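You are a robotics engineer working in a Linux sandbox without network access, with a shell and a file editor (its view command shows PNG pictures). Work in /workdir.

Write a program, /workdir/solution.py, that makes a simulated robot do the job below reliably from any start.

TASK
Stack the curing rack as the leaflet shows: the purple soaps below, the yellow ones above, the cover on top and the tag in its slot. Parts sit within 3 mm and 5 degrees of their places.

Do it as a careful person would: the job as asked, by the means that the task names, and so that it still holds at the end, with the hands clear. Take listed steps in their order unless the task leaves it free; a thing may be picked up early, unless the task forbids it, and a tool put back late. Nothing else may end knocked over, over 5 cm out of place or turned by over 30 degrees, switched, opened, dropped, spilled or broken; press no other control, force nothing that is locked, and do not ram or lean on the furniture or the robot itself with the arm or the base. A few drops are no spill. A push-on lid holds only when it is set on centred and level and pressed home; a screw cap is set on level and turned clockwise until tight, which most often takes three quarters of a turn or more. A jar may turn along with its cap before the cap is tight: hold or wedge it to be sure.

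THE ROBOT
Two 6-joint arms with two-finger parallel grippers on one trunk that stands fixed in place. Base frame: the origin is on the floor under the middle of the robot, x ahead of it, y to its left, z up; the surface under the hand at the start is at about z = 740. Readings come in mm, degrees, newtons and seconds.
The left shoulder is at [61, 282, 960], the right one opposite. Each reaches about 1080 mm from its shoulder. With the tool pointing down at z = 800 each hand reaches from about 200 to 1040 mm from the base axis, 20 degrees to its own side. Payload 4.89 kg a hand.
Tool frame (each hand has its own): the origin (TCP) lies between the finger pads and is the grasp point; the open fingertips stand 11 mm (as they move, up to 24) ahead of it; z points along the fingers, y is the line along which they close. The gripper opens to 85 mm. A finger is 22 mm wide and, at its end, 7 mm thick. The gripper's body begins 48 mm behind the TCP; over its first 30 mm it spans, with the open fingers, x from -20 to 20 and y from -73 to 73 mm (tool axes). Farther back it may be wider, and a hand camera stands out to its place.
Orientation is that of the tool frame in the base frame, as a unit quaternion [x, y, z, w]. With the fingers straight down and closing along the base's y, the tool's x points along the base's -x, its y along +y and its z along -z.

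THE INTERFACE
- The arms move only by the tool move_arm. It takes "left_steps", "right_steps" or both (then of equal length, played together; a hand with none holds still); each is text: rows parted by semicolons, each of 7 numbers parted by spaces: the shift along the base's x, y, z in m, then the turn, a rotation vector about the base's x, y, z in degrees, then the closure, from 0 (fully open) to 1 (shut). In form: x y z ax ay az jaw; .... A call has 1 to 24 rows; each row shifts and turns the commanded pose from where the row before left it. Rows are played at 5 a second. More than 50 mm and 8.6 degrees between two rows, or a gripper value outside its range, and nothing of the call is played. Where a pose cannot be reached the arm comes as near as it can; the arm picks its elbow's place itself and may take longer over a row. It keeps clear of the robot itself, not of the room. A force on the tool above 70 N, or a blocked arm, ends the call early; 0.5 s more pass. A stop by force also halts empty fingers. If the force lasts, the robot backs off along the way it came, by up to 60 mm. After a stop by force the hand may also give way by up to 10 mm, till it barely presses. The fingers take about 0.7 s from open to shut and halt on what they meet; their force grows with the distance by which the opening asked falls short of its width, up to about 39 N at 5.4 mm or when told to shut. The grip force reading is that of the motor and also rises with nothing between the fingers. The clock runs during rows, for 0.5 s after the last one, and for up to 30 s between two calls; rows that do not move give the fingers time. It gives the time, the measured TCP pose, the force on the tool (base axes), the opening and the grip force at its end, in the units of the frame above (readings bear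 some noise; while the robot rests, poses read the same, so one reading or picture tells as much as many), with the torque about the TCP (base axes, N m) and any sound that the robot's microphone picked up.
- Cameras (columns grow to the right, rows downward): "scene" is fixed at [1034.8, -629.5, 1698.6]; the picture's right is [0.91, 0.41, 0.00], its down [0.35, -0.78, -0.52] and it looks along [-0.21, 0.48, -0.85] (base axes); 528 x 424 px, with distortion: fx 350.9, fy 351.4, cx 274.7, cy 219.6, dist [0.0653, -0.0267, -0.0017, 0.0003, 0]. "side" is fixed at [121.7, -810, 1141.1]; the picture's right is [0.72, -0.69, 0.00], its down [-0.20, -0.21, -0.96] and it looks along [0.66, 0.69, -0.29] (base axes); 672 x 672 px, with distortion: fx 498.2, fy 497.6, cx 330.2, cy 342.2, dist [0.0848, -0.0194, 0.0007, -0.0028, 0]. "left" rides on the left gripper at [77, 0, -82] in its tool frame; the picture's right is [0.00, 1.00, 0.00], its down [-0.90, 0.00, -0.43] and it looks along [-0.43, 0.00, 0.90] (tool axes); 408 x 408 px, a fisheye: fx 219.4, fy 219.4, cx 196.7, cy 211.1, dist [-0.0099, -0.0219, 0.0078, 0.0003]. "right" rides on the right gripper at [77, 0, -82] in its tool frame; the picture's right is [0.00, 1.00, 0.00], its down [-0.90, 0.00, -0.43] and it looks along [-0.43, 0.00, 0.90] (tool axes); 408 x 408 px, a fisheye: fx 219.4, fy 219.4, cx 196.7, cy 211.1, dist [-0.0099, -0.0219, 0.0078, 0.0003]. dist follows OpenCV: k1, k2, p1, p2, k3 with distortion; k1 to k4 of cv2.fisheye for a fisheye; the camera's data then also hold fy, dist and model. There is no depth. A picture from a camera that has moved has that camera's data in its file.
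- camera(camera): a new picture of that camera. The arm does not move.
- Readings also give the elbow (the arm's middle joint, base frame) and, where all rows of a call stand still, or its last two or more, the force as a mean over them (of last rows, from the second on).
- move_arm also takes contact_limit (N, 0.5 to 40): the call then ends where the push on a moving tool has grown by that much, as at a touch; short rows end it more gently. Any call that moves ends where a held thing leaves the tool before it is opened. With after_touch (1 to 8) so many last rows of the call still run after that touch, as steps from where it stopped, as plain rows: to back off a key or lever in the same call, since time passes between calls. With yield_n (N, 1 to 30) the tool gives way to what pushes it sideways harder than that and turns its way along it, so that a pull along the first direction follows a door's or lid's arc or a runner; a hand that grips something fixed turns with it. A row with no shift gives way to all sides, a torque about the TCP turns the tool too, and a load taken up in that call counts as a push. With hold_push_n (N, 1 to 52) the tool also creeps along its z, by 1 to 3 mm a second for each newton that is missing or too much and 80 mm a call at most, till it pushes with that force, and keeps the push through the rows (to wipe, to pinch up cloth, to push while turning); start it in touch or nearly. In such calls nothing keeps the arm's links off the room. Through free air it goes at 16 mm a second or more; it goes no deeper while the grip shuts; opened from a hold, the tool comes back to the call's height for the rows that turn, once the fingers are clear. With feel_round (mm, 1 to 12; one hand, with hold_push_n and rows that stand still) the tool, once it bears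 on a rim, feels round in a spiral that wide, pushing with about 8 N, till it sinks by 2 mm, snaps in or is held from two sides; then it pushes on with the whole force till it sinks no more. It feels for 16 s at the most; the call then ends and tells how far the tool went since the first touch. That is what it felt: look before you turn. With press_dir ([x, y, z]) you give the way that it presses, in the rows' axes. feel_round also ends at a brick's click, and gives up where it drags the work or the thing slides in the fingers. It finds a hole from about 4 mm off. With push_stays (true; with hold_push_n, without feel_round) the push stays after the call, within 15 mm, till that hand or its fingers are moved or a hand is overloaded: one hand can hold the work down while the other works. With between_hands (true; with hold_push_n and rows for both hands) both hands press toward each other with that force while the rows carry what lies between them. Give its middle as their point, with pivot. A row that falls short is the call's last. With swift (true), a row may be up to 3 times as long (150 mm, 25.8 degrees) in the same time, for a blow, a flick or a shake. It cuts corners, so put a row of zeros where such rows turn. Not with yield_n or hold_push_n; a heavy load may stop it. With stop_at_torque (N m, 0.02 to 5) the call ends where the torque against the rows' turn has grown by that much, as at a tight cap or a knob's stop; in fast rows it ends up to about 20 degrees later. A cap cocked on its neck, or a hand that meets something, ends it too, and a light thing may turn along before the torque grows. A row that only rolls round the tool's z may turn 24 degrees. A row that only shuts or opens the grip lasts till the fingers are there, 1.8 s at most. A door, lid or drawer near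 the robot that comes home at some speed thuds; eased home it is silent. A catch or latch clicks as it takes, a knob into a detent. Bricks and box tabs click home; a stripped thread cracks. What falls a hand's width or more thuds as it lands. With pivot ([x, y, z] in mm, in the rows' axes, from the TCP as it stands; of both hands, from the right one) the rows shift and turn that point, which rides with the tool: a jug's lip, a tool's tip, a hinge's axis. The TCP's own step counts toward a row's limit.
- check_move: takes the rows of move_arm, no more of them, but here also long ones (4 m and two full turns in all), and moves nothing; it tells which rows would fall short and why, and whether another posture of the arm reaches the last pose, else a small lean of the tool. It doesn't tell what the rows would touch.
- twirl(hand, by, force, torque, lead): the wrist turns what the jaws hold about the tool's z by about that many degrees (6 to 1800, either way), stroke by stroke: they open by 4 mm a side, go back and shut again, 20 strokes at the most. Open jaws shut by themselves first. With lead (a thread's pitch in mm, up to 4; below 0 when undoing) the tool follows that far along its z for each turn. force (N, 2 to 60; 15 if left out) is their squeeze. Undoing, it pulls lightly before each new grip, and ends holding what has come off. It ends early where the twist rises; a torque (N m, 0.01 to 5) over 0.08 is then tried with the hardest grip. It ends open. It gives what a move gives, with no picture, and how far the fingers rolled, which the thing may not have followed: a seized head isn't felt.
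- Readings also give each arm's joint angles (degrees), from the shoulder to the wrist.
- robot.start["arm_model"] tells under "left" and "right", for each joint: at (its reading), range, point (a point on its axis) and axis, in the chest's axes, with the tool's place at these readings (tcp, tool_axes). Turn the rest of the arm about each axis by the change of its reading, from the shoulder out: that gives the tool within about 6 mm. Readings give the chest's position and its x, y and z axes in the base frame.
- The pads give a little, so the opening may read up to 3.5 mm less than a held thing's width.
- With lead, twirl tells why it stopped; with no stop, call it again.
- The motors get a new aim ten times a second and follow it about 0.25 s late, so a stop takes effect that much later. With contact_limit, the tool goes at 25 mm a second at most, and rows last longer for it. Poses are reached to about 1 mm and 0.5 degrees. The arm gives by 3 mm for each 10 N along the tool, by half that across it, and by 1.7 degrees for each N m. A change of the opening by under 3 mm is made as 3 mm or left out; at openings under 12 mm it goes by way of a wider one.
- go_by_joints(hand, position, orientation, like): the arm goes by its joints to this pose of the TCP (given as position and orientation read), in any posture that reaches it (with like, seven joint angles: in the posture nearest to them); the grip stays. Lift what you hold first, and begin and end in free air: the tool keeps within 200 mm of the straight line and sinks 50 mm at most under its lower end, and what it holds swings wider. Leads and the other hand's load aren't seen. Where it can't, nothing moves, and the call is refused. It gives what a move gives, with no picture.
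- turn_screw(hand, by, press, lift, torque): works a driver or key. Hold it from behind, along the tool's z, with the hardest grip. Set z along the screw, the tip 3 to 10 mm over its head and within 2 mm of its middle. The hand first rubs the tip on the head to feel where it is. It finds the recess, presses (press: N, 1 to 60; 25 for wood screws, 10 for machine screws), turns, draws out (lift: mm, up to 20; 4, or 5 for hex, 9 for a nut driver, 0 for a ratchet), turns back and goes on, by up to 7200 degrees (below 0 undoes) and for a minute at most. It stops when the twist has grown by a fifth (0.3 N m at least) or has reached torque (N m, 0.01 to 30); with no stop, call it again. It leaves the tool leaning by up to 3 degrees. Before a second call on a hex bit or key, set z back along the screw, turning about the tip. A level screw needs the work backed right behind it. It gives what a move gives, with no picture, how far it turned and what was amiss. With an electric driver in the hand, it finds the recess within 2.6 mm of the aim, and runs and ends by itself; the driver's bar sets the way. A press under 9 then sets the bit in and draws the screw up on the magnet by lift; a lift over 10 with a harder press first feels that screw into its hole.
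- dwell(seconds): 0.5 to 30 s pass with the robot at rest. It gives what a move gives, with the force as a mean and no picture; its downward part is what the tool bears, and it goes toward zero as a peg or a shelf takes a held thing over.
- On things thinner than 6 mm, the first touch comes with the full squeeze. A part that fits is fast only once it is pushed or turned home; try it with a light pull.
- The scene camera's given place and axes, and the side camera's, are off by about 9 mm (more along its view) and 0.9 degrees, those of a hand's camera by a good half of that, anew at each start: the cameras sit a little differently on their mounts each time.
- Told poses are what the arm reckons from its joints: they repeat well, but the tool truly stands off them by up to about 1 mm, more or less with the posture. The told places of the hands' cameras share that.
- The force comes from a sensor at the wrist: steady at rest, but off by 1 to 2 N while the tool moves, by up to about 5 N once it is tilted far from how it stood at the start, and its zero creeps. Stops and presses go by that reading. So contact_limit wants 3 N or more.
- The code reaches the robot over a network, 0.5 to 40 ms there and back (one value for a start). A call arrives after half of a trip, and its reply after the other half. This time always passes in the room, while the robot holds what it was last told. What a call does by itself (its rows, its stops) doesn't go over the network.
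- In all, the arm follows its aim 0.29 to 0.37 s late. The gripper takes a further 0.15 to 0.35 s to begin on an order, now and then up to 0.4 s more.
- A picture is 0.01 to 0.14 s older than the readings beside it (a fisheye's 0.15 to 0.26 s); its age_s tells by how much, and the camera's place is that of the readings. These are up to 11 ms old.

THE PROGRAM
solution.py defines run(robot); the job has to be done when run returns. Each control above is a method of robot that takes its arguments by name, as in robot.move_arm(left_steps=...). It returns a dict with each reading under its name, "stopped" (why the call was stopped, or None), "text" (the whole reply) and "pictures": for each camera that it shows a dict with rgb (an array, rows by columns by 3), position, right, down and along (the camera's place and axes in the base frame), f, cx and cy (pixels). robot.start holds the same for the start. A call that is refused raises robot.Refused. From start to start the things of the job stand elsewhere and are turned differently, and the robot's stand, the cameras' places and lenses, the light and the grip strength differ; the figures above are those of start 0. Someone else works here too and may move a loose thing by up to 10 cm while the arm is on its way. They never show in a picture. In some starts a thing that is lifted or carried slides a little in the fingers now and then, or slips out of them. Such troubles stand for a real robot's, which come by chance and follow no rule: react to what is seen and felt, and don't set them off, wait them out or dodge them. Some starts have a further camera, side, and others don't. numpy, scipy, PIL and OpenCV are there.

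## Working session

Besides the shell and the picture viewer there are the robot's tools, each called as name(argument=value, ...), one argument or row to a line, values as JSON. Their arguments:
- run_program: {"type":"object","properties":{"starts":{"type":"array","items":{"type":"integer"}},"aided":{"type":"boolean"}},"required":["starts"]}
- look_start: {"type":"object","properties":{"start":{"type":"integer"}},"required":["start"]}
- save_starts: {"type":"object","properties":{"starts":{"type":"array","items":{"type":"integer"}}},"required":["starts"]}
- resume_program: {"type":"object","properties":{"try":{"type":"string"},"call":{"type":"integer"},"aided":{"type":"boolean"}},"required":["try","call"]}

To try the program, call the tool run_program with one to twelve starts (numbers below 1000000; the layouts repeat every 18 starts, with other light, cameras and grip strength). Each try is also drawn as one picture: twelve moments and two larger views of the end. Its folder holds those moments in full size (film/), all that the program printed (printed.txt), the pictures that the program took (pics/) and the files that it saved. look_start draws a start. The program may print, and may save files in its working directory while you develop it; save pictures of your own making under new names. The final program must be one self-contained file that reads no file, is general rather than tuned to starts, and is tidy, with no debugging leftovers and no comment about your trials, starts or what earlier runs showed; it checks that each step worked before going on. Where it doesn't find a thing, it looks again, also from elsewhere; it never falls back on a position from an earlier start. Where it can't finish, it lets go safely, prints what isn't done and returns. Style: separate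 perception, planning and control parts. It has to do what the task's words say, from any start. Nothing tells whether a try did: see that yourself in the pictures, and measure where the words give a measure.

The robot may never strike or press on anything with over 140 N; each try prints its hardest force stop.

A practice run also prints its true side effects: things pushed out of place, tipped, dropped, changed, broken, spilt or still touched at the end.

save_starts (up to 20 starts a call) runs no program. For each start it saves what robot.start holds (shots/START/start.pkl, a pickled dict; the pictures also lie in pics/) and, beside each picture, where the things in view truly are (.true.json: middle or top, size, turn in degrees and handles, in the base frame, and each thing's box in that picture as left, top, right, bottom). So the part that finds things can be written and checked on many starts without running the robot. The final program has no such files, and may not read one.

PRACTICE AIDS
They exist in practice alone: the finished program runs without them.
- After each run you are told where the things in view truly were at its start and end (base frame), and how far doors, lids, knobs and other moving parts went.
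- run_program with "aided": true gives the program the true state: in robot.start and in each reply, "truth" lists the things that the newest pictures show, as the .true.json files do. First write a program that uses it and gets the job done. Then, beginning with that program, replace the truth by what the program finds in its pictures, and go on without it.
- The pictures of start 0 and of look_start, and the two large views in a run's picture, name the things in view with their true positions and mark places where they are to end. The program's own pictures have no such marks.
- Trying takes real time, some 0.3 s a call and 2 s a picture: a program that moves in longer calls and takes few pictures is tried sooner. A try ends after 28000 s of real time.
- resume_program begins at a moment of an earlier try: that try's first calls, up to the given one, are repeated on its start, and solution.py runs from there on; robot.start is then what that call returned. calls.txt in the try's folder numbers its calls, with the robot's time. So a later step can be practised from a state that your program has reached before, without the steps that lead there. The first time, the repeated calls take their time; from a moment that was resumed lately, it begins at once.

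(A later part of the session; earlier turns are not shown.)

run_program(
  starts=[450,451,452,453,454,455,456,457],
)

```text
start 450: the program ran to its end; ended at 1405 s after 559 calls; force stops 0; side effects: none; picture: runs/061_start450/film.png
truly, at the start (base frame, mm): curing rack base middle [796.0, -60.0, 766.0], turned -91.0 degrees; fresh lavender soap middle [771.0, 176.0, 762.0], turned -179.0 degrees; rack post middle [673.0, 37.0, 795.0], turned -91.0 degrees; fresh lavender soap middle [628.0, 296.0, 760.0], turned 179.0 degrees; rack post middle [674.0, 92.0, 795.0], turned -91.0 degrees; fresh lavender soap middle [765.0, 240.0, 778.0], turned -90.0 degrees; rack post middle [675.0, 147.0, 795.0], turned -91.0 degrees; fresh lavender soap middle [766.0, 300.0, 778.0], turned -94.0 degrees; rack post middle [676.0, 202.0, 795.0], turned -91.0 degrees; fresh lemongrass soap middle [808.0, -393.0, 762.0], turned -179.0 degrees; rack post middle [670.0, -153.0, 795.0], turned -91.0 degrees; fresh lemongrass soap middle [755.0, -300.0, 778.0], turned -93.0 degrees; rack post middle [669.0, -208.0, 795.0], turned -91.0 degrees; fresh lemongrass soap middle [662.0, -463.0, 762.0], turned 178.0 degrees; rack post middle [668.0, -263.0, 795.0], turned -91.0 degrees; fresh lemongrass soap middle [760.0, -482.0, 762.0], turned -95.0 degrees
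truly, at the end (base frame, mm): curing rack base middle [796.0, -60.0, 766.0], turned -91.0 degrees; fresh lavender soap middle [796.0, -85.0, 800.0], turned 89.0 degrees; rack post middle [745.0, 59.0, 818.0], turned -92.0 degrees; fresh lavender soap middle [796.0, -132.0, 800.0], turned 89.0 degrees; rack post middle [853.0, 56.0, 818.0], turned -91.0 degrees; fresh lavender soap middle [797.0, -37.0, 800.0], turned -91.0 degrees; rack post middle [745.0, 58.0, 912.0], turned -91.0 degrees; fresh lavender soap middle [797.0, 12.0, 800.0], turned -91.0 degrees; rack post middle [853.0, 56.0, 912.0], turned -106.0 degrees; fresh lemongrass soap middle [796.0, -84.0, 894.0], turned -91.0 degrees; rack post middle [741.0, -178.0, 818.0], turned -106.0 degrees; fresh lemongrass soap middle [795.0, -133.0, 894.0], turned -91.0 degrees; rack post middle [848.0, -179.0, 818.0], turned -106.0 degrees; fresh lemongrass soap middle [798.0, 11.0, 894.0], turned -91.0 degrees; rack post middle [741.0, -177.0, 912.0], turned -76.0 degrees; fresh lemongrass soap middle [797.0, -37.0, 894.0], turned -91.0 degrees
Trouble: the post slipped out of the fingers.
The rack is stacked.

start 451: the program ran to its end; ended at 1435 s after 593 calls; force stops 0; side effects: none; picture: runs/061_start451/film.png
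truly, at the start (base frame, mm): curing rack base middle [854.0, -65.0, 766.0], turned -90.0 degrees; fresh lavender soap middle [796.0, 137.0, 762.0], turned 179.0 degrees; rack post middle [730.0, 30.0, 795.0], turned -90.0 degrees; fresh lavender soap middle [701.0, 280.0, 762.0], turned 159.0 degrees; rack post middle [730.0, 85.0, 795.0], turned -90.0 degrees; fresh lavender soap middle [818.0, 235.0, 778.0], turned -89.0 degrees; rack post middle [730.0, 140.0, 795.0], turned -90.0 degrees; fresh lavender soap middle [819.0, 325.0, 762.0], turned 140.0 degrees; rack post middle [730.0, 195.0, 795.0], turned -90.0 degrees; fresh lemongrass soap middle [818.0, -245.0, 778.0], turned -87.0 degrees; rack post middle [730.0, -160.0, 795.0], turned -90.0 degrees; fresh lemongrass soap middle [720.0, -440.0, 762.0], turned 169.0 degrees; rack post middle [730.0, -215.0, 795.0], turned -90.0 degrees; fresh lemongrass soap middle [818.0, -365.0, 778.0], turned -89.0 degrees; rack post middle [730.0, -270.0, 795.0], turned -90.0 degrees; fresh lemongrass soap middle [801.0, -313.0, 762.0], turned 179.0 degrees
truly, at the end (base frame, mm): curing rack base middle [854.0, -65.0, 766.0], turned -90.0 degrees; fresh lavender soap middle [855.0, -41.0, 800.0], turned 90.0 degrees; rack post middle [801.0, 53.0, 818.0], turned -74.0 degrees; fresh lavender soap middle [855.0, -137.0, 800.0], turned -90.0 degrees; rack post middle [909.0, 53.0, 818.0], turned -120.0 degrees; fresh lavender soap middle [855.0, 8.0, 800.0], turned -90.0 degrees; rack post middle [802.0, 53.0, 912.0], turned -76.0 degrees; fresh lavender soap middle [855.0, -88.0, 800.0], turned 90.0 degrees; rack post middle [910.0, 52.0, 912.0], turned -55.0 degrees; fresh lemongrass soap middle [856.0,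 -89.0, 894.0], turned -90.0 degrees; rack post middle [801.0, -183.0, 818.0], turned -106.0 degrees; fresh lemongrass soap middle [855.0, 7.0, 894.0], turned -90.0 degrees; rack post middle [909.0, -184.0, 818.0], turned -76.0 degrees; fresh lemongrass soap middle [855.0, -137.0, 894.0], turned -90.0 degrees; rack post middle [801.0, -183.0, 912.0], turned -108.0 degrees; fresh lemongrass soap middle [855.0, -42.0, 894.0], turned -90.0 degrees
Trouble: the post slipped out of the fingers.
The rack is stacked.

start 452: the program ran to its end; ended at 1341 s after 557 calls; force stops 0; side effects: none; picture: runs/061_start452/film.png
truly, at the start (base frame, mm): curing rack base middle [588.0, 474.0, 766.0], turned -45.0 degrees; fresh lavender soap middle [436.0, 576.0, 778.0], turned -42.0 degrees; rack post middle [433.0, 454.0, 795.0], turned -45.0 degrees; fresh lavender soap middle [242.0, 603.0, 762.0], turned -174.0 degrees; rack post middle [395.0, 493.0, 795.0], turned -45.0 degrees; fresh lavender soap middle [411.0, 654.0, 762.0], turned -139.0 degrees; rack post middle [356.0, 532.0, 795.0], turned -45.0 degrees; fresh lavender soap middle [309.0, 762.0, 762.0], turned 156.0 degrees; rack post middle [317.0, 571.0, 795.0], turned -45.0 degrees; fresh lemongrass soap middle [689.0, 320.0, 778.0], turned -42.0 degrees; rack post middle [567.0, 319.0, 795.0], turned -45.0 degrees; fresh lemongrass soap middle [732.0, 278.0, 778.0], turned -47.0 degrees; rack post middle [606.0, 280.0, 795.0], turned -45.0 degrees; fresh lemongrass soap middle [701.0, 117.0, 761.0], turned -135.0 degrees; rack post middle [645.0, 241.0, 795.0], turned -45.0 degrees; fresh lemongrass soap middle [839.0, 221.0, 762.0], turned -139.0 degrees
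truly, at the end (base frame, mm): curing rack base middle [588.0, 474.0, 766.0], turned -45.0 degrees; fresh lavender soap middle [538.0, 526.0, 800.0], turned -45.0 degrees; rack post middle [468.0, 519.0, 818.0], turned -45.0 degrees; fresh lavender soap middle [640.0, 422.0, 800.0], turned -45.0 degrees; rack post middle [467.0, 521.0, 912.0], turned -31.0 degrees; fresh lavender soap middle [572.0, 491.0, 800.0], turned -45.0 degrees; rack post middle [544.0, 596.0, 912.0], turned -60.0 degrees; fresh lavender soap middle [606.0, 458.0, 800.0], turned -45.0 degrees; rack post middle [711.0, 429.0, 912.0], turned -76.0 degrees; fresh lemongrass soap middle [606.0, 458.0, 894.0], turned 135.0 degrees; rack post middle [710.0, 429.0, 818.0], turned -31.0 degrees; fresh lemongrass soap middle [640.0, 423.0, 894.0], turned -45.0 degrees; rack post middle [634.0, 353.0, 818.0], turned -46.0 degrees; fresh lemongrass soap middle [572.0, 492.0, 894.0], turned 135.0 degrees; rack post middle [544.0, 596.0, 818.0], turned -15.0 degrees; fresh lemongrass soap middle [538.0, 526.0, 894.0], turned 135.0 degrees
Trouble: the cover slipped out of the fingers.
The rack is stacked.

start 453: the program ran to its end; ended at 1600 s after 690 calls; force stops 0; side effects: none; picture: runs/061_start453/film.png
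truly, at the start (base frame, mm): curing rack base middle [854.0, -65.0, 766.0], turned -90.0 degrees; fresh lavender soap middle [794.0, 105.0, 762.0], turned 179.0 degrees; rack post middle [730.0, 30.0, 795.0], turned -90.0 degrees; fresh lavender soap middle [818.0, 175.0, 778.0], turned -92.0 degrees; rack post middle [730.0, 85.0, 795.0], turned -90.0 degrees; fresh lavender soap middle [818.0, 235.0, 778.0], turned -89.0 degrees; rack post middle [730.0, 140.0, 795.0], turned -90.0 degrees; fresh lavender soap middle [833.0, 373.0, 761.0], turned 90.0 degrees; rack post middle [730.0, 195.0, 795.0], turned -90.0 degrees; fresh lemongrass soap middle [818.0, -245.0, 778.0], turned -87.0 degrees; rack post middle [730.0, -160.0, 795.0], turned -90.0 degrees; fresh lemongrass soap middle [691.0, -427.0, 762.0], turned -178.0 degrees; rack post middle [730.0, -215.0, 795.0], turned -90.0 degrees; fresh lemongrass soap middle [830.0, -330.0, 762.0], turned 179.0 degrees; rack post middle [730.0, -270.0, 795.0], turned -90.0 degrees; fresh lemongrass soap middle [834.0, -460.0, 762.0], turned -91.0 degrees
truly, at the end (base frame, mm): curing rack base middle [854.0, -65.0, 766.0], turned -90.0 degrees; fresh lavender soap middle [854.0, -136.0, 800.0], turned -90.0 degrees; rack post middle [801.0, 53.0, 818.0], turned -93.0 degrees; fresh lavender soap middle [854.0, 7.0, 800.0], turned -90.0 degrees; rack post middle [909.0, 53.0, 818.0], turned -120.0 degrees; fresh lavender soap middle [855.0, -40.0, 800.0], turned -90.0 degrees; rack post middle [801.0, 52.0, 912.0], turned -75.0 degrees; fresh lavender soap middle [854.0, -88.0, 800.0], turned 90.0 degrees; rack post middle [909.0, 52.0, 912.0], turned -95.0 degrees; fresh lemongrass soap middle [854.0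, -138.0, 894.0], turned -90.0 degrees; rack post middle [801.0, -184.0, 818.0], turned -105.0 degrees; fresh lemongrass soap middle [856.0, 6.0, 894.0], turned -90.0 degrees; rack post middle [909.0, -183.0, 818.0], turned -75.0 degrees; fresh lemongrass soap middle [854.0, -90.0, 894.0], turned -90.0 degrees; rack post middle [800.0, -184.0, 912.0], turned -75.0 degrees; fresh lemongrass soap middle [854.0, -41.0, 894.0], turned -90.0 degrees
Trouble: the left hand was stopped: stopped in row 6 (left hand): the force on the tool changed by as much as was asked; the commanded pose now lies on the row's line, as far along as the tool got.
The rack is stacked.

start 454: the program ran to its end; ended at 1243 s after 509 calls; force stops 0; side effects: none; picture: runs/061_start454/film.png
truly, at the start (base frame, mm): curing rack base middle [738.0, -21.0, 766.0], turned -82.0 degrees; fresh lavender soap middle [594.0, 353.0, 762.0], turned 177.0 degrees; rack post middle [630.0, 80.0, 795.0], turned -90.0 degrees; fresh lavender soap middle [718.0, 225.0, 778.0], turned -92.0 degrees; rack post middle [630.0, 135.0, 795.0], turned -90.0 degrees; fresh lavender soap middle [718.0, 285.0, 778.0], turned -89.0 degrees; rack post middle [630.0, 190.0, 795.0], turned -90.0 degrees; fresh lavender soap middle [718.0, 345.0, 778.0], turned -93.0 degrees; rack post middle [630.0, 245.0, 795.0], turned -90.0 degrees; fresh lemongrass soap middle [718.0, -195.0, 778.0], turned -87.0 degrees; rack post middle [630.0, -110.0, 795.0], turned -90.0 degrees; fresh lemongrass soap middle [719.0, -242.0, 762.0], turned 170.0 degrees; rack post middle [630.0, -165.0, 795.0], turned -90.0 degrees; fresh lemongrass soap middle [718.0, -315.0, 778.0], turned -89.0 degrees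; rack post middle [630.0, -220.0, 795.0], turned -90.0 degrees; fresh lemongrass soap middle [667.0, -407.0, 762.0], turned -72.0 degrees
truly, at the end (base frame, mm): curing rack base middle [738.0, -21.0, 766.0], turned -82.0 degrees; fresh lavender soap middle [749.0, -92.0, 800.0], turned 99.0 degrees; rack post middle [669.0, 88.0, 818.0], turned -97.0 degrees; fresh lavender soap middle [730.0, 51.0, 800.0], turned -82.0 degrees; rack post middle [776.0, 104.0, 818.0], turned -67.0 degrees; fresh lavender soap middle [742.0, -44.0, 800.0], turned -82.0 degrees; rack post middle [669.0, 88.0, 912.0], turned -112.0 degrees; fresh lavender soap middle [735.0, 3.0, 800.0], turned -82.0 degrees; rack post middle [777.0, 103.0, 912.0], turned -97.0 degrees; fresh lemongrass soap middle [742.0, -44.0, 894.0], turned -82.0 degrees; rack post middle [809.0, -130.0, 818.0], turned -97.0 degrees; fresh lemongrass soap middle [737.0, 2.0, 894.0], turned -82.0 degrees; rack post middle [703.0, -145.0, 818.0], turned -97.0 degrees; fresh lemongrass soap middle [749.0, -93.0, 894.0], turned -82.0 degrees; rack post middle [702.0, -145.0, 912.0], turned -112.0 degrees; fresh lemongrass soap middle [729.0, 51.0, 894.0], turned -82.0 degrees
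The rack is stacked.

start 455: the program ran to its end; ended at 1645 s after 652 calls; force stops 0; side effects: none; picture: runs/061_start455/film.png
truly, at the start (base frame, mm): curing rack base middle [854.0, -65.0, 766.0], turned -90.0 degrees; fresh lavender soap middle [707.0, 301.0, 762.0], turned -168.0 degrees; rack post middle [730.0, 30.0, 795.0], turned -90.0 degrees; fresh lavender soap middle [851.0, 139.0, 762.0], turned -179.0 degrees; rack post middle [730.0, 85.0, 795.0], turned -90.0 degrees; fresh lavender soap middle [805.0, 245.0, 762.0], turned -179.0 degrees; rack post middle [730.0, 140.0, 795.0], turned -90.0 degrees; fresh lavender soap middle [832.0, 333.0, 762.0], turned 73.0 degrees; rack post middle [730.0, 195.0, 795.0], turned -90.0 degrees; fresh lemongrass soap middle [725.0, -417.0, 762.0], turned -179.0 degrees; rack post middle [730.0, -160.0, 795.0], turned -90.0 degrees; fresh lemongrass soap middle [815.0, -267.0, 762.0], turned -179.0 degrees; rack post middle [730.0, -215.0, 795.0], turned -90.0 degrees; fresh lemongrass soap middle [794.0, -377.0, 762.0], turned -179.0 degrees; rack post middle [730.0, -270.0, 795.0], turned -90.0 degrees; fresh lemongrass soap middle [821.0, -463.0, 762.0], turned -179.0 degrees
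truly, at the end (base frame, mm): curing rack base middle [854.0, -65.0, 766.0], turned -90.0 degrees; fresh lavender soap middle [856.0, -41.0, 800.0], turned 90.0 degrees; rack post middle [801.0, 54.0, 818.0], turned -75.0 degrees; fresh lavender soap middle [856.0, -89.0, 800.0], turned 90.0 degrees; rack post middle [909.0, 53.0, 818.0], turned -121.0 degrees; fresh lavender soap middle [855.0, 7.0, 800.0], turned 90.0 degrees; rack post middle [801.0, 53.0, 912.0], turned -75.0 degrees; fresh lavender soap middle [855.0, -136.0, 800.0], turned -91.0 degrees; rack post middle [909.0, 53.0, 912.0], turned -91.0 degrees; fresh lemongrass soap middle [855.0, -137.0, 894.0], turned -90.0 degrees; rack post middle [801.0, -183.0, 818.0], turned -106.0 degrees; fresh lemongrass soap middle [855.0, 7.0, 894.0], turned -90.0 degrees; rack post middle [909.0, -182.0, 818.0], turned -76.0 degrees; fresh lemongrass soap middle [855.0, -88.0, 894.0], turned -90.0 degrees; rack post middle [802.0, -183.0, 912.0], turned -106.0 degrees; fresh lemongrass soap middle [856.0, -41.0, 894.0], turned -90.0 degrees
Trouble: a cover nearby has been moved.
The rack is stacked.

start 456: the program ran to its end; ended at 1444 s after 576 calls; force stops 0; side effects: none; picture: runs/061_start456/film.png
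truly, at the start (base frame, mm): curing rack base middle [856.0, -16.0, 766.0], turned -92.0 degrees; fresh lavender soap middle [737.0, 316.0, 762.0], turned -147.0 degrees; rack post middle [735.0, 83.0, 795.0], turned -92.0 degrees; fresh lavender soap middle [844.0, 165.0, 762.0], turned 177.0 degrees; rack post middle [736.0, 138.0, 795.0], turned -92.0 degrees; fresh lavender soap middle [832.0, 274.0, 762.0], turned 177.0 degrees; rack post middle [738.0, 193.0, 795.0], turned -92.0 degrees; fresh lavender soap middle [824.0, 399.0, 762.0], turned 104.0 degrees; rack post middle [740.0, 248.0, 795.0], turned -92.0 degrees; fresh lemongrass soap middle [814.0, -194.0, 778.0], turned -89.0 degrees; rack post middle [728.0, -106.0, 795.0], turned -92.0 degrees; fresh lemongrass soap middle [812.0, -254.0, 778.0], turned -94.0 degrees; rack post middle [727.0, -161.0, 795.0], turned -92.0 degrees; fresh lemongrass soap middle [698.0, -370.0, 762.0], turned -160.0 degrees; rack post middle [725.0, -216.0, 795.0], turned -92.0 degrees; fresh lemongrass soap middle [838.0, -376.0, 762.0], turned 177.0 degrees
truly, at the end (base frame, mm): curing rack base middle [856.0, -16.0, 766.0], turned -92.0 degrees; fresh lavender soap middle [859.0, 57.0, 800.0], turned 89.0 degrees; rack post middle [806.0, 104.0, 818.0], turned -77.0 degrees; fresh lavender soap middle [857.0, 8.0, 800.0], turned 89.0 degrees; rack post middle [914.0, 100.0, 818.0], turned -122.0 degrees; fresh lavender soap middle [856.0, -39.0, 800.0], turned 88.0 degrees; rack post middle [807.0, 104.0, 912.0], turned -78.0 degrees; fresh lavender soap middle [854.0, -88.0, 800.0], turned 88.0 degrees; rack post middle [915.0, 101.0, 912.0], turned -108.0 degrees; fresh lemongrass soap middle [856.0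, -39.0, 894.0], turned -92.0 degrees; rack post middle [799.0, -131.0, 818.0], turned -108.0 degrees; fresh lemongrass soap middle [854.0, -88.0, 894.0], turned -92.0 degrees; rack post middle [907.0, -136.0, 818.0], turned -62.0 degrees; fresh lemongrass soap middle [859.0, 57.0, 894.0], turned -92.0 degrees; rack post middle [799.0, -132.0, 912.0], turned -107.0 degrees; fresh lemongrass soap middle [858.0, 8.0, 894.0], turned 89.0 degrees
The rack is stacked.

start 457: the program ran to its end; ended at 1654 s after 669 calls; force stops 0; side effects: none; picture: runs/061_start457/film.png
truly, at the start (base frame, mm): curing rack base middle [754.0, 35.0, 766.0], turned -90.0 degrees; fresh lavender soap middle [721.0, 197.0, 778.0], turned -99.0 degrees; rack post middle [630.0, 130.0, 795.0], turned -90.0 degrees; fresh lavender soap middle [715.0, 262.0, 762.0], turned -174.0 degrees; rack post middle [630.0, 185.0, 795.0], turned -90.0 degrees; fresh lavender soap middle [718.0, 335.0, 778.0], turned -89.0 degrees; rack post middle [630.0, 240.0, 795.0], turned -90.0 degrees; fresh lavender soap middle [743.0, 438.0, 762.0], turned 102.0 degrees; rack post middle [630.0, 295.0, 795.0], turned -90.0 degrees; fresh lemongrass soap middle [677.0, -327.0, 762.0], turned -174.0 degrees; rack post middle [630.0, -60.0, 795.0], turned -90.0 degrees; fresh lemongrass soap middle [701.0, -185.0, 762.0], turned -174.0 degrees; rack post middle [630.0, -115.0, 795.0], turned -90.0 degrees; fresh lemongrass soap middle [585.0, -314.0, 761.0], turned -180.0 degrees; rack post middle [630.0, -170.0, 795.0], turned -90.0 degrees; fresh lemongrass soap middle [729.0, -399.0, 761.0], turned -90.0 degrees
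truly, at the end (base frame, mm): curing rack base middle [754.0, 35.0, 766.0], turned -90.0 degrees; fresh lavender soap middle [757.0, 10.0, 800.0], turned -90.0 degrees; rack post middle [701.0, 153.0, 818.0], turned -93.0 degrees; fresh lavender soap middle [755.0, 58.0, 800.0], turned 90.0 degrees; rack post middle [809.0, 153.0, 818.0], turned -74.0 degrees; fresh lavender soap middle [755.0, 107.0, 800.0], turned -90.0 degrees; rack post middle [701.0, 152.0, 912.0], turned -75.0 degrees; fresh lavender soap middle [755.0, -37.0, 800.0], turned -90.0 degrees; rack post middle [809.0, 152.0, 912.0], turned -121.0 degrees; fresh lemongrass soap middle [756.0, 58.0, 894.0], turned -90.0 degrees; rack post middle [701.0, -83.0, 818.0], turned -90.0 degrees; fresh lemongrass soap middle [755.0, 107.0, 894.0], turned -91.0 degrees; rack post middle [809.0, -83.0, 818.0], turned -105.0 degrees; fresh lemongrass soap middle [756.0, 11.0, 894.0], turned -90.0 degrees; rack post middle [702.0, -83.0, 912.0], turned -90.0 degrees; fresh lemongrass soap middle [755.0, -38.0, 894.0], turned -90.0 degrees
Trouble: the post slipped out of the fingers.
Trouble: the post slipped out of the fingers.
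The rack is stacked.
```

run_program(
  starts=[458,459,460,461,462,463,464,465,466,467],
)

```text
start 458: the program ran to its end; ended at 1416 s after 564 calls; force stops 0; side effects: none; picture: runs/062_start458/film.png
truly, at the start (base frame, mm): curing rack base middle [804.0, -15.0, 766.0], turned -90.0 degrees; fresh lavender soap middle [628.0, 37.0, 759.0], turned -180.0 degrees; rack post middle [680.0, 80.0, 795.0], turned -90.0 degrees; fresh lavender soap middle [771.0, 204.0, 762.0], turned -177.0 degrees; rack post middle [680.0, 135.0, 795.0], turned -90.0 degrees; fresh lavender soap middle [768.0, 285.0, 778.0], turned -89.0 degrees; rack post middle [680.0, 190.0, 795.0], turned -90.0 degrees; fresh lavender soap middle [769.0, 376.0, 762.0], turned 91.0 degrees; rack post middle [680.0, 245.0, 795.0], turned -90.0 degrees; fresh lemongrass soap middle [765.0, -178.0, 762.0], turned -177.0 degrees; rack post middle [680.0, -110.0, 795.0], turned -90.0 degrees; fresh lemongrass soap middle [628.0, -346.0, 760.0], turned -180.0 degrees; rack post middle [680.0, -165.0, 795.0], turned -90.0 degrees; fresh lemongrass soap middle [751.0, -261.0, 762.0], turned -177.0 degrees; rack post middle [680.0, -220.0, 795.0], turned -90.0 degrees; fresh lemongrass soap middle [710.0, -399.0, 762.0], turned -158.0 degrees
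truly, at the end (base frame, mm): curing rack base middle [804.0, -15.0, 766.0], turned -90.0 degrees; fresh lavender soap middle [804.0, 9.0, 800.0], turned -89.0 degrees; rack post middle [751.0, 103.0, 818.0], turned -90.0 degrees; fresh lavender soap middle [805.0, -39.0, 800.0], turned 90.0 degrees; rack post middle [859.0, 103.0, 818.0], turned -75.0 degrees; fresh lavender soap middle [804.0, 58.0, 800.0], turned -90.0 degrees; rack post middle [859.0, 103.0, 912.0], turned -120.0 degrees; fresh lavender soap middle [806.0, -87.0, 800.0], turned -89.0 degrees; rack post middle [859.0, -132.0, 912.0], turned -119.0 degrees; fresh lemongrass soap middle [805.0, 57.0, 894.0], turned -90.0 degrees; rack post middle [752.0, -132.0, 818.0], turned -90.0 degrees; fresh lemongrass soap middle [806.0, -39.0, 894.0], turned -90.0 degrees; rack post middle [859.0, -133.0, 818.0], turned -105.0 degrees; fresh lemongrass soap middle [806.0, 9.0, 894.0], turned -90.0 degrees; rack post middle [751.0, 103.0, 912.0], turned -75.0 degrees; fresh lemongrass soap middle [805.0, -86.0, 894.0], turned -90.0 degrees
The rack is stacked.

start 459: the program ran to its end; ended at 1509 s after 606 calls; force stops 0; side effects: none; picture: runs/062_start459/film.png
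truly, at the start (base frame, mm): curing rack base middle [838.0, -28.0, 766.0], turned -90.0 degrees; fresh lavender soap middle [781.0, 260.0, 762.0], turned 176.0 degrees; rack post middle [714.0, 68.0, 795.0], turned -90.0 degrees; fresh lavender soap middle [753.0, 412.0, 760.0], turned 90.0 degrees; rack post middle [714.0, 123.0, 795.0], turned -90.0 degrees; fresh lavender soap middle [822.0, 405.0, 762.0], turned 90.0 degrees; rack post middle [715.0, 178.0, 795.0], turned -90.0 degrees; fresh lavender soap middle [804.0, 332.0, 778.0], turned -93.0 degrees; rack post middle [715.0, 233.0, 795.0], turned -90.0 degrees; fresh lemongrass soap middle [800.0, -208.0, 778.0], turned -87.0 degrees; rack post middle [713.0, -122.0, 795.0], turned -90.0 degrees; fresh lemongrass soap middle [800.0, -268.0, 778.0], turned -92.0 degrees; rack post middle [712.0, -177.0, 795.0], turned -90.0 degrees; fresh lemongrass soap middle [745.0, -446.0, 762.0], turned -95.0 degrees; rack post middle [712.0, -232.0, 795.0], turned -90.0 degrees; fresh lemongrass soap middle [728.0, -358.0, 762.0], turned 176.0 degrees
truly, at the end (base frame, mm): curing rack base middle [838.0, -28.0, 766.0], turned -90.0 degrees; fresh lavender soap middle [839.0, -51.0, 800.0], turned 90.0 degrees; rack post middle [786.0, 91.0, 818.0], turned -77.0 degrees; fresh lavender soap middle [838.0, -101.0, 800.0], turned -90.0 degrees; rack post middle [893.0, 90.0, 818.0], turned -121.0 degrees; fresh lavender soap middle [839.0, -3.0, 800.0], turned -90.0 degrees; rack post middle [786.0, 91.0, 912.0], turned -76.0 degrees; fresh lavender soap middle [839.0, 44.0, 800.0], turned -90.0 degrees; rack post middle [894.0, 89.0, 912.0], turned -107.0 degrees; fresh lemongrass soap middle [838.0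, -53.0, 894.0], turned -91.0 degrees; rack post middle [783.0, -146.0, 818.0], turned -106.0 degrees; fresh lemongrass soap middle [838.0, -100.0, 894.0], turned -91.0 degrees; rack post middle [891.0, -147.0, 818.0], turned -61.0 degrees; fresh lemongrass soap middle [839.0, 43.0, 894.0], turned -90.0 degrees; rack post middle [783.0, -146.0, 912.0], turned -107.0 degrees; fresh lemongrass soap middle [838.0, -4.0, 894.0], turned -90.0 degrees
The rack is stacked.

start 460: the program ran to its end; ended at 1408 s after 567 calls; force stops 0; side effects: none; picture: runs/062_start460/film.png
truly, at the start (base frame, mm): curing rack base middle [804.0, 35.0, 766.0], turned -90.0 degrees; fresh lavender soap middle [652.0, 393.0, 762.0], turned -166.0 degrees; rack post middle [680.0, 130.0, 795.0], turned -90.0 degrees; fresh lavender soap middle [794.0, 254.0, 762.0], turned -178.0 degrees; rack post middle [680.0, 185.0, 795.0], turned -90.0 degrees; fresh lavender soap middle [768.0, 335.0, 778.0], turned -89.0 degrees; rack post middle [680.0, 240.0, 795.0], turned -90.0 degrees; fresh lavender soap middle [792.0, 429.0, 762.0], turned 99.0 degrees; rack post middle [680.0, 295.0, 795.0], turned -90.0 degrees; fresh lemongrass soap middle [768.0, -145.0, 778.0], turned -87.0 degrees; rack post middle [680.0, -60.0, 795.0], turned -90.0 degrees; fresh lemongrass soap middle [734.0, -231.0, 762.0], turned -178.0 degrees; rack post middle [680.0, -115.0, 795.0], turned -90.0 degrees; fresh lemongrass soap middle [666.0, -343.0, 762.0], turned 175.0 degrees; rack post middle [680.0, -170.0, 795.0], turned -90.0 degrees; fresh lemongrass soap middle [768.0, -376.0, 762.0], turned -86.0 degrees
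truly, at the end (base frame, mm): curing rack base middle [804.0, 35.0, 766.0], turned -90.0 degrees; fresh lavender soap middle [806.0, 59.0, 800.0], turned 90.0 degrees; rack post middle [751.0, 153.0, 818.0], turned -75.0 degrees; fresh lavender soap middle [806.0, 12.0, 800.0], turned 90.0 degrees; rack post middle [859.0, 153.0, 818.0], turned -75.0 degrees; fresh lavender soap middle [804.0, 107.0, 800.0], turned -90.0 degrees; rack post middle [752.0, 153.0, 912.0], turned -75.0 degrees; fresh lavender soap middle [805.0, -37.0, 800.0], turned -90.0 degrees; rack post middle [859.0, 153.0, 912.0], turned -105.0 degrees; fresh lemongrass soap middle [805.0, -37.0, 894.0], turned -90.0 degrees; rack post middle [751.0, -83.0, 818.0], turned -90.0 degrees; fresh lemongrass soap middle [805.0, 12.0, 894.0], turned -90.0 degrees; rack post middle [859.0, -83.0, 818.0], turned -106.0 degrees; fresh lemongrass soap middle [806.0, 107.0, 894.0], turned -90.0 degrees; rack post middle [751.0, -83.0, 912.0], turned -90.0 degrees; fresh lemongrass soap middle [806.0, 59.0, 894.0], turned -90.0 degrees
The rack is stacked.

start 461: the program ran to its end; ended at 1385 s after 555 calls; force stops 0; side effects: none; picture: runs/062_start461/film.png
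truly, at the start (base frame, mm): curing rack base middle [854.0, 35.0, 766.0], turned -90.0 degrees; fresh lavender soap middle [797.0, 241.0, 762.0], turned 178.0 degrees; rack post middle [730.0, 130.0, 795.0], turned -90.0 degrees; fresh lavender soap middle [705.0, 394.0, 762.0], turned 163.0 degrees; rack post middle [730.0, 185.0, 795.0], turned -90.0 degrees; fresh lavender soap middle [805.0, 363.0, 762.0], turned 178.0 degrees; rack post middle [730.0, 240.0, 795.0], turned -90.0 degrees; fresh lavender soap middle [820.0, 461.0, 762.0], turned 104.0 degrees; rack post middle [730.0, 295.0, 795.0], turned -90.0 degrees; fresh lemongrass soap middle [706.0, -316.0, 762.0], turned 173.0 degrees; rack post middle [730.0, -60.0, 795.0], turned -90.0 degrees; fresh lemongrass soap middle [754.0, -384.0, 762.0], turned -92.0 degrees; rack post middle [730.0, -115.0, 795.0], turned -90.0 degrees; fresh lemongrass soap middle [818.0, -265.0, 778.0], turned -89.0 degrees; rack post middle [730.0, -170.0, 795.0], turned -90.0 degrees; fresh lemongrass soap middle [685.0, -73.0, 761.0], turned -180.0 degrees
truly, at the end (base frame, mm): curing rack base middle [854.0, 35.0, 766.0], turned -90.0 degrees; fresh lavender soap middle [856.0, 10.0, 800.0], turned 90.0 degrees; rack post middle [800.0, 153.0, 818.0], turned -75.0 degrees; fresh lavender soap middle [855.0, -38.0, 800.0], turned 90.0 degrees; rack post middle [909.0, 153.0, 818.0], turned -120.0 degrees; fresh lavender soap middle [855.0, 58.0, 800.0], turned 90.0 degrees; rack post middle [801.0, 153.0, 912.0], turned -76.0 degrees; fresh lavender soap middle [855.0, 107.0, 800.0], turned 91.0 degrees; rack post middle [909.0, 152.0, 912.0], turned -106.0 degrees; fresh lemongrass soap middle [854.0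, 11.0, 894.0], turned -90.0 degrees; rack post middle [801.0, -84.0, 818.0], turned -106.0 degrees; fresh lemongrass soap middle [854.0, 58.0, 894.0], turned -90.0 degrees; rack post middle [909.0, -83.0, 818.0], turned -61.0 degrees; fresh lemongrass soap middle [854.0, -38.0, 894.0], turned -90.0 degrees; rack post middle [800.0, -84.0, 912.0], turned -106.0 degrees; fresh lemongrass soap middle [855.0, 106.0, 894.0], turned -90.0 degrees
The rack is stacked.

start 462: the program ran to its end; ended at 1268 s after 520 calls; force stops 0; side effects: none; picture: runs/062_start462/film.png
truly, at the start (base frame, mm): curing rack base middle [804.0, -51.0, 766.0], turned -91.0 degrees; fresh lavender soap middle [779.0, 173.0, 762.0], turned 176.0 degrees; rack post middle [680.0, 46.0, 795.0], turned -91.0 degrees; fresh lavender soap middle [638.0, 306.0, 761.0], turned 179.0 degrees; rack post middle [681.0, 101.0, 795.0], turned -91.0 degrees; fresh lavender soap middle [771.0, 250.0, 778.0], turned -90.0 degrees; rack post middle [682.0, 156.0, 795.0], turned -91.0 degrees; fresh lavender soap middle [780.0, 333.0, 762.0], turned 176.0 degrees; rack post middle [682.0, 211.0, 795.0], turned -91.0 degrees; fresh lemongrass soap middle [765.0, -230.0, 778.0], turned -88.0 degrees; rack post middle [678.0, -144.0, 795.0], turned -91.0 degrees; fresh lemongrass soap middle [665.0, -442.0, 762.0], turned -174.0 degrees; rack post middle [678.0, -199.0, 795.0], turned -91.0 degrees; fresh lemongrass soap middle [703.0, -358.0, 762.0], turned 176.0 degrees; rack post middle [677.0, -254.0, 795.0], turned -91.0 degrees; fresh lemongrass soap middle [776.0, -473.0, 762.0], turned -82.0 degrees
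truly, at the end (base frame, mm): curing rack base middle [804.0, -51.0, 766.0], turned -91.0 degrees; fresh lavender soap middle [804.0, -74.0, 800.0], turned 89.0 degrees; rack post middle [752.0, 68.0, 818.0], turned -90.0 degrees; fresh lavender soap middle [805.0, -27.0, 800.0], turned 90.0 degrees; rack post middle [860.0, 66.0, 818.0], turned -90.0 degrees; fresh lavender soap middle [804.0, 21.0, 800.0], turned -91.0 degrees; rack post middle [752.0, 68.0, 912.0], turned -75.0 degrees; fresh lavender soap middle [804.0, -123.0, 800.0], turned 89.0 degrees; rack post middle [860.0, 67.0, 912.0], turned -105.0 degrees; fresh lemongrass soap middle [804.0, -123.0, 894.0], turned -91.0 degrees; rack post middle [749.0, -168.0, 818.0], turned -106.0 degrees; fresh lemongrass soap middle [806.0, 22.0, 894.0], turned -91.0 degrees; rack post middle [858.0, -170.0, 818.0], turned -106.0 degrees; fresh lemongrass soap middle [805.0, -26.0, 894.0], turned -90.0 degrees; rack post middle [749.0, -167.0, 912.0], turned -76.0 degrees; fresh lemongrass soap middle [804.0, -75.0, 894.0], turned -90.0 degrees
The rack is stacked.

start 463: the program ran to its end; ended at 1411 s after 573 calls; force stops 0; side effects: none; picture: runs/062_start463/film.png
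truly, at the start (base frame, mm): curing rack base middle [809.0, 33.0, 766.0], turned -89.0 degrees; fresh lavender soap middle [654.0, 385.0, 762.0], turned -178.0 degrees; rack post middle [682.0, 125.0, 795.0], turned -89.0 degrees; fresh lavender soap middle [753.0, 211.0, 762.0], turned 172.0 degrees; rack post middle [681.0, 180.0, 795.0], turned -89.0 degrees; fresh lavender soap middle [763.0, 362.0, 762.0], turned 172.0 degrees; rack post middle [680.0, 235.0, 795.0], turned -89.0 degrees; fresh lavender soap middle [763.0, 461.0, 762.0], turned 91.0 degrees; rack post middle [678.0, 290.0, 795.0], turned -89.0 degrees; fresh lemongrass soap middle [777.0, -148.0, 778.0], turned -86.0 degrees; rack post middle [687.0, -65.0, 795.0], turned -89.0 degrees; fresh lemongrass soap middle [643.0, -257.0, 760.0], turned -179.0 degrees; rack post middle [688.0, -120.0, 795.0], turned -89.0 degrees; fresh lemongrass soap middle [773.0, -248.0, 762.0], turned 172.0 degrees; rack post middle [690.0, -175.0, 795.0], turned -89.0 degrees; fresh lemongrass soap middle [795.0, -362.0, 762.0], turned -76.0 degrees
truly, at the end (base frame, mm): curing rack base middle [809.0, 33.0, 766.0], turned -89.0 degrees; fresh lavender soap middle [809.0, 57.0, 800.0], turned 91.0 degrees; rack post middle [753.0, 150.0, 818.0], turned -74.0 degrees; fresh lavender soap middle [808.0, 105.0, 800.0], turned 92.0 degrees; rack post middle [861.0, 153.0, 818.0], turned -74.0 degrees; fresh lavender soap middle [811.0, -40.0, 800.0], turned -89.0 degrees; rack post middle [754.0, 150.0, 912.0], turned -74.0 degrees; fresh lavender soap middle [810.0, 9.0, 800.0], turned 91.0 degrees; rack post middle [861.0, 152.0, 912.0], turned -111.0 degrees; fresh lemongrass soap middle [812.0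, -39.0, 894.0], turned -89.0 degrees; rack post middle [759.0, -86.0, 818.0], turned -89.0 degrees; fresh lemongrass soap middle [809.0, 58.0, 894.0], turned -88.0 degrees; rack post middle [867.0, -84.0, 818.0], turned -59.0 degrees; fresh lemongrass soap middle [810.0, 10.0, 894.0], turned -89.0 degrees; rack post middle [759.0, -86.0, 912.0], turned -91.0 degrees; fresh lemongrass soap middle [808.0, 106.0, 894.0], turned -88.0 degrees
The rack is stacked.

start 464: the program ran to its end; ended at 1286 s after 523 calls; force stops 0; side effects: none; picture: runs/062_start464/film.png
truly, at the start (base frame, mm): curing rack base middle [761.0, -17.0, 766.0], turned -90.0 degrees; fresh lavender soap middle [725.0, 163.0, 778.0], turned -87.0 degrees; rack post middle [637.0, 79.0, 795.0], turned -90.0 degrees; fresh lavender soap middle [725.0, 223.0, 778.0], turned -92.0 degrees; rack post middle [637.0, 134.0, 795.0], turned -90.0 degrees; fresh lavender soap middle [725.0, 283.0, 778.0], turned -89.0 degrees; rack post middle [637.0, 189.0, 795.0], turned -90.0 degrees; fresh lavender soap middle [726.0, 343.0, 778.0], turned -93.0 degrees; rack post middle [637.0, 244.0, 795.0], turned -90.0 degrees; fresh lemongrass soap middle [689.0, -454.0, 761.0], turned -90.0 degrees; rack post middle [636.0, -111.0, 795.0], turned -90.0 degrees; fresh lemongrass soap middle [718.0, -204.0, 762.0], turned -177.0 degrees; rack post middle [636.0, -166.0, 795.0], turned -90.0 degrees; fresh lemongrass soap middle [723.0, -317.0, 778.0], turned -89.0 degrees; rack post middle [636.0, -221.0, 795.0], turned -90.0 degrees; fresh lemongrass soap middle [627.0, -356.0, 762.0], turned 156.0 degrees
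truly, at the end (base frame, mm): curing rack base middle [761.0, -17.0, 766.0], turned -90.0 degrees; fresh lavender soap middle [761.0, 56.0, 800.0], turned -90.0 degrees; rack post middle [708.0, 101.0, 818.0], turned -90.0 degrees; fresh lavender soap middle [761.0, -41.0, 800.0], turned -91.0 degrees; rack post middle [816.0, 101.0, 818.0], turned -75.0 degrees; fresh lavender soap middle [761.0, 7.0, 800.0], turned -90.0 degrees; rack post middle [708.0, 101.0, 912.0], turned -106.0 degrees; fresh lavender soap middle [762.0, -89.0, 800.0], turned -90.0 degrees; rack post middle [816.0, 101.0, 912.0], turned -105.0 degrees; fresh lemongrass soap middle [761.0, 7.0, 894.0], turned -90.0 degrees; rack post middle [707.0, -134.0, 818.0], turned -90.0 degrees; fresh lemongrass soap middle [761.0, -41.0, 894.0], turned -90.0 degrees; rack post middle [815.0, -135.0, 818.0], turned -105.0 degrees; fresh lemongrass soap middle [761.0, -89.0, 894.0], turned -90.0 degrees; rack post middle [707.0, -135.0, 912.0], turned -105.0 degrees; fresh lemongrass soap middle [761.0, 55.0, 894.0], turned -90.0 degrees
The rack is stacked.

start 465: the program ran to its end; ended at 1274 s after 530 calls; force stops 0; side effects: none; picture: runs/062_start465/film.png
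truly, at the start (base frame, mm): curing rack base middle [804.0, 35.0, 766.0], turned -90.0 degrees; fresh lavender soap middle [768.0, 215.0, 778.0], turned -87.0 degrees; rack post middle [680.0, 130.0, 795.0], turned -90.0 degrees; fresh lavender soap middle [768.0, 275.0, 778.0], turned -92.0 degrees; rack post middle [680.0, 185.0, 795.0], turned -90.0 degrees; fresh lavender soap middle [768.0, 335.0, 778.0], turned -89.0 degrees; rack post middle [680.0, 240.0, 795.0], turned -90.0 degrees; fresh lavender soap middle [751.0, 448.0, 762.0], turned 99.0 degrees; rack post middle [680.0, 295.0, 795.0], turned -90.0 degrees; fresh lemongrass soap middle [673.0, -303.0, 762.0], turned 78.0 degrees; rack post middle [680.0, -60.0, 795.0], turned -90.0 degrees; fresh lemongrass soap middle [750.0, -146.0, 762.0], turned -180.0 degrees; rack post middle [680.0, -115.0, 795.0], turned -90.0 degrees; fresh lemongrass soap middle [768.0, -265.0, 778.0], turned -89.0 degrees; rack post middle [680.0, -170.0, 795.0], turned -90.0 degrees; fresh lemongrass soap middle [768.0, -325.0, 778.0], turned -93.0 degrees
truly, at the end (base frame, mm): curing rack base middle [804.0, 35.0, 766.0], turned -90.0 degrees; fresh lavender soap middle [804.0, 108.0, 800.0], turned -90.0 degrees; rack post middle [751.0, 153.0, 818.0], turned -75.0 degrees; fresh lavender soap middle [804.0, 11.0, 800.0], turned -90.0 degrees; rack post middle [859.0, 153.0, 818.0], turned -72.0 degrees; fresh lavender soap middle [805.0, 59.0, 800.0], turned -90.0 degrees; rack post middle [751.0, 154.0, 912.0], turned -75.0 degrees; fresh lavender soap middle [806.0, -37.0, 800.0], turned 90.0 degrees; rack post middle [859.0, 153.0, 912.0], turned -105.0 degrees; fresh lemongrass soap middle [806.0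, 107.0, 894.0], turned -90.0 degrees; rack post middle [751.0, -83.0, 818.0], turned -90.0 degrees; fresh lemongrass soap middle [805.0, 11.0, 894.0], turned -90.0 degrees; rack post middle [859.0, -82.0, 818.0], turned -106.0 degrees; fresh lemongrass soap middle [803.0, -37.0, 894.0], turned -90.0 degrees; rack post middle [750.0, -83.0, 912.0], turned -105.0 degrees; fresh lemongrass soap middle [805.0, 60.0, 894.0], turned -90.0 degrees
The rack is stacked.

start 466: the program ran to its end; ended at 1377 s after 540 calls; force stops 0; side effects: none; picture: runs/062_start466/film.png
truly, at the start (base frame, mm): curing rack base middle [754.0, 35.0, 766.0], turned -90.0 degrees; fresh lavender soap middle [673.0, 303.0, 762.0], turned 172.0 degrees; rack post middle [630.0, 130.0, 795.0], turned -90.0 degrees; fresh lavender soap middle [689.0, 451.0, 762.0], turned 90.0 degrees; rack post middle [630.0, 185.0, 795.0], turned -90.0 degrees; fresh lavender soap middle [760.0, 298.0, 762.0], turned 172.0 degrees; rack post middle [630.0, 240.0, 795.0], turned -90.0 degrees; fresh lavender soap middle [701.0, 387.0, 762.0], turned 172.0 degrees; rack post middle [630.0, 295.0, 795.0], turned -90.0 degrees; fresh lemongrass soap middle [616.0, -293.0, 762.0], turned 167.0 degrees; rack post middle [630.0, -60.0, 795.0], turned -90.0 degrees; fresh lemongrass soap middle [699.0, -253.0, 762.0], turned 172.0 degrees; rack post middle [630.0, -115.0, 795.0], turned -90.0 degrees; fresh lemongrass soap middle [738.0, -142.0, 762.0], turned 172.0 degrees; rack post middle [630.0, -170.0, 795.0], turned -90.0 degrees; fresh lemongrass soap middle [687.0, -407.0, 760.0], turned -90.0 degrees
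truly, at the end (base frame, mm): curing rack base middle [754.0, 35.0, 766.0], turned -90.0 degrees; fresh lavender soap middle [755.0, 11.0, 800.0], turned 90.0 degrees; rack post middle [701.0, 153.0, 818.0], turned -90.0 degrees; fresh lavender soap middle [756.0, 59.0, 800.0], turned 90.0 degrees; rack post middle [809.0, 152.0, 818.0], turned -74.0 degrees; fresh lavender soap middle [755.0, 107.0, 800.0], turned 90.0 degrees; rack post middle [700.0, 153.0, 912.0], turned -75.0 degrees; fresh lavender soap middle [755.0, -37.0, 800.0], turned -90.0 degrees; rack post middle [809.0, 152.0, 912.0], turned -104.0 degrees; fresh lemongrass soap middle [754.0, 106.0, 894.0], turned 90.0 degrees; rack post middle [702.0, -83.0, 818.0], turned -90.0 degrees; fresh lemongrass soap middle [756.0, 10.0, 894.0], turned -90.0 degrees; rack post middle [809.0, -83.0, 818.0], turned -105.0 degrees; fresh lemongrass soap middle [755.0, -37.0, 894.0], turned -90.0 degrees; rack post middle [702.0, -84.0, 912.0], turned -90.0 degrees; fresh lemongrass soap middle [755.0, 59.0, 894.0], turned -90.0 degrees
The rack is stacked.

start 467: the program ran to its end; ended at 1348 s after 546 calls; force stops 0; side effects: none; picture: runs/062_start467/film.png
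truly, at the start (base frame, mm): curing rack base middle [754.0, -65.0, 766.0], turned -90.0 degrees; fresh lavender soap middle [581.0, 49.0, 760.0], turned -180.0 degrees; rack post middle [630.0, 30.0, 795.0], turned -90.0 degrees; fresh lavender soap middle [618.0, 304.0, 762.0], turned -177.0 degrees; rack post middle [630.0, 85.0, 795.0], turned -90.0 degrees; fresh lavender soap middle [718.0, 235.0, 778.0], turned -89.0 degrees; rack post middle [630.0, 140.0, 795.0], turned -90.0 degrees; fresh lavender soap middle [706.0, 330.0, 762.0], turned 122.0 degrees; rack post middle [630.0, 195.0, 795.0], turned -90.0 degrees; fresh lemongrass soap middle [736.0, -500.0, 761.0], turned -90.0 degrees; rack post middle [630.0, -160.0, 795.0], turned -90.0 degrees; fresh lemongrass soap middle [718.0, -305.0, 778.0], turned -92.0 degrees; rack post middle [630.0, -215.0, 795.0], turned -90.0 degrees; fresh lemongrass soap middle [726.0, -362.0, 762.0], turned -176.0 degrees; rack post middle [630.0, -270.0, 795.0], turned -90.0 degrees; fresh lemongrass soap middle [619.0, -421.0, 762.0], turned 177.0 degrees
truly, at the end (base frame, mm): curing rack base middle [754.0, -65.0, 766.0], turned -90.0 degrees; fresh lavender soap middle [755.0, -41.0, 800.0], turned -90.0 degrees; rack post middle [701.0, 53.0, 818.0], turned -92.0 degrees; fresh lavender soap middle [756.0, -89.0, 800.0], turned 90.0 degrees; rack post middle [809.0, 53.0, 818.0], turned -74.0 degrees; fresh lavender soap middle [755.0, 7.0, 800.0], turned -90.0 degrees; rack post middle [701.0, 53.0, 912.0], turned -90.0 degrees; fresh lavender soap middle [756.0, -137.0, 800.0], turned 89.0 degrees; rack post middle [809.0, 52.0, 912.0], turned -90.0 degrees; fresh lemongrass soap middle [755.0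, 8.0, 894.0], turned -90.0 degrees; rack post middle [701.0, -183.0, 818.0], turned -105.0 degrees; fresh lemongrass soap middle [755.0, -137.0, 894.0], turned -90.0 degrees; rack post middle [809.0, -183.0, 818.0], turned -105.0 degrees; fresh lemongrass soap middle [755.0, -90.0, 894.0], turned -90.0 degrees; rack post middle [701.0, -183.0, 912.0], turned -105.0 degrees; fresh lemongrass soap middle [754.0, -41.0, 894.0], turned -90.0 degrees
The rack is stacked.
```

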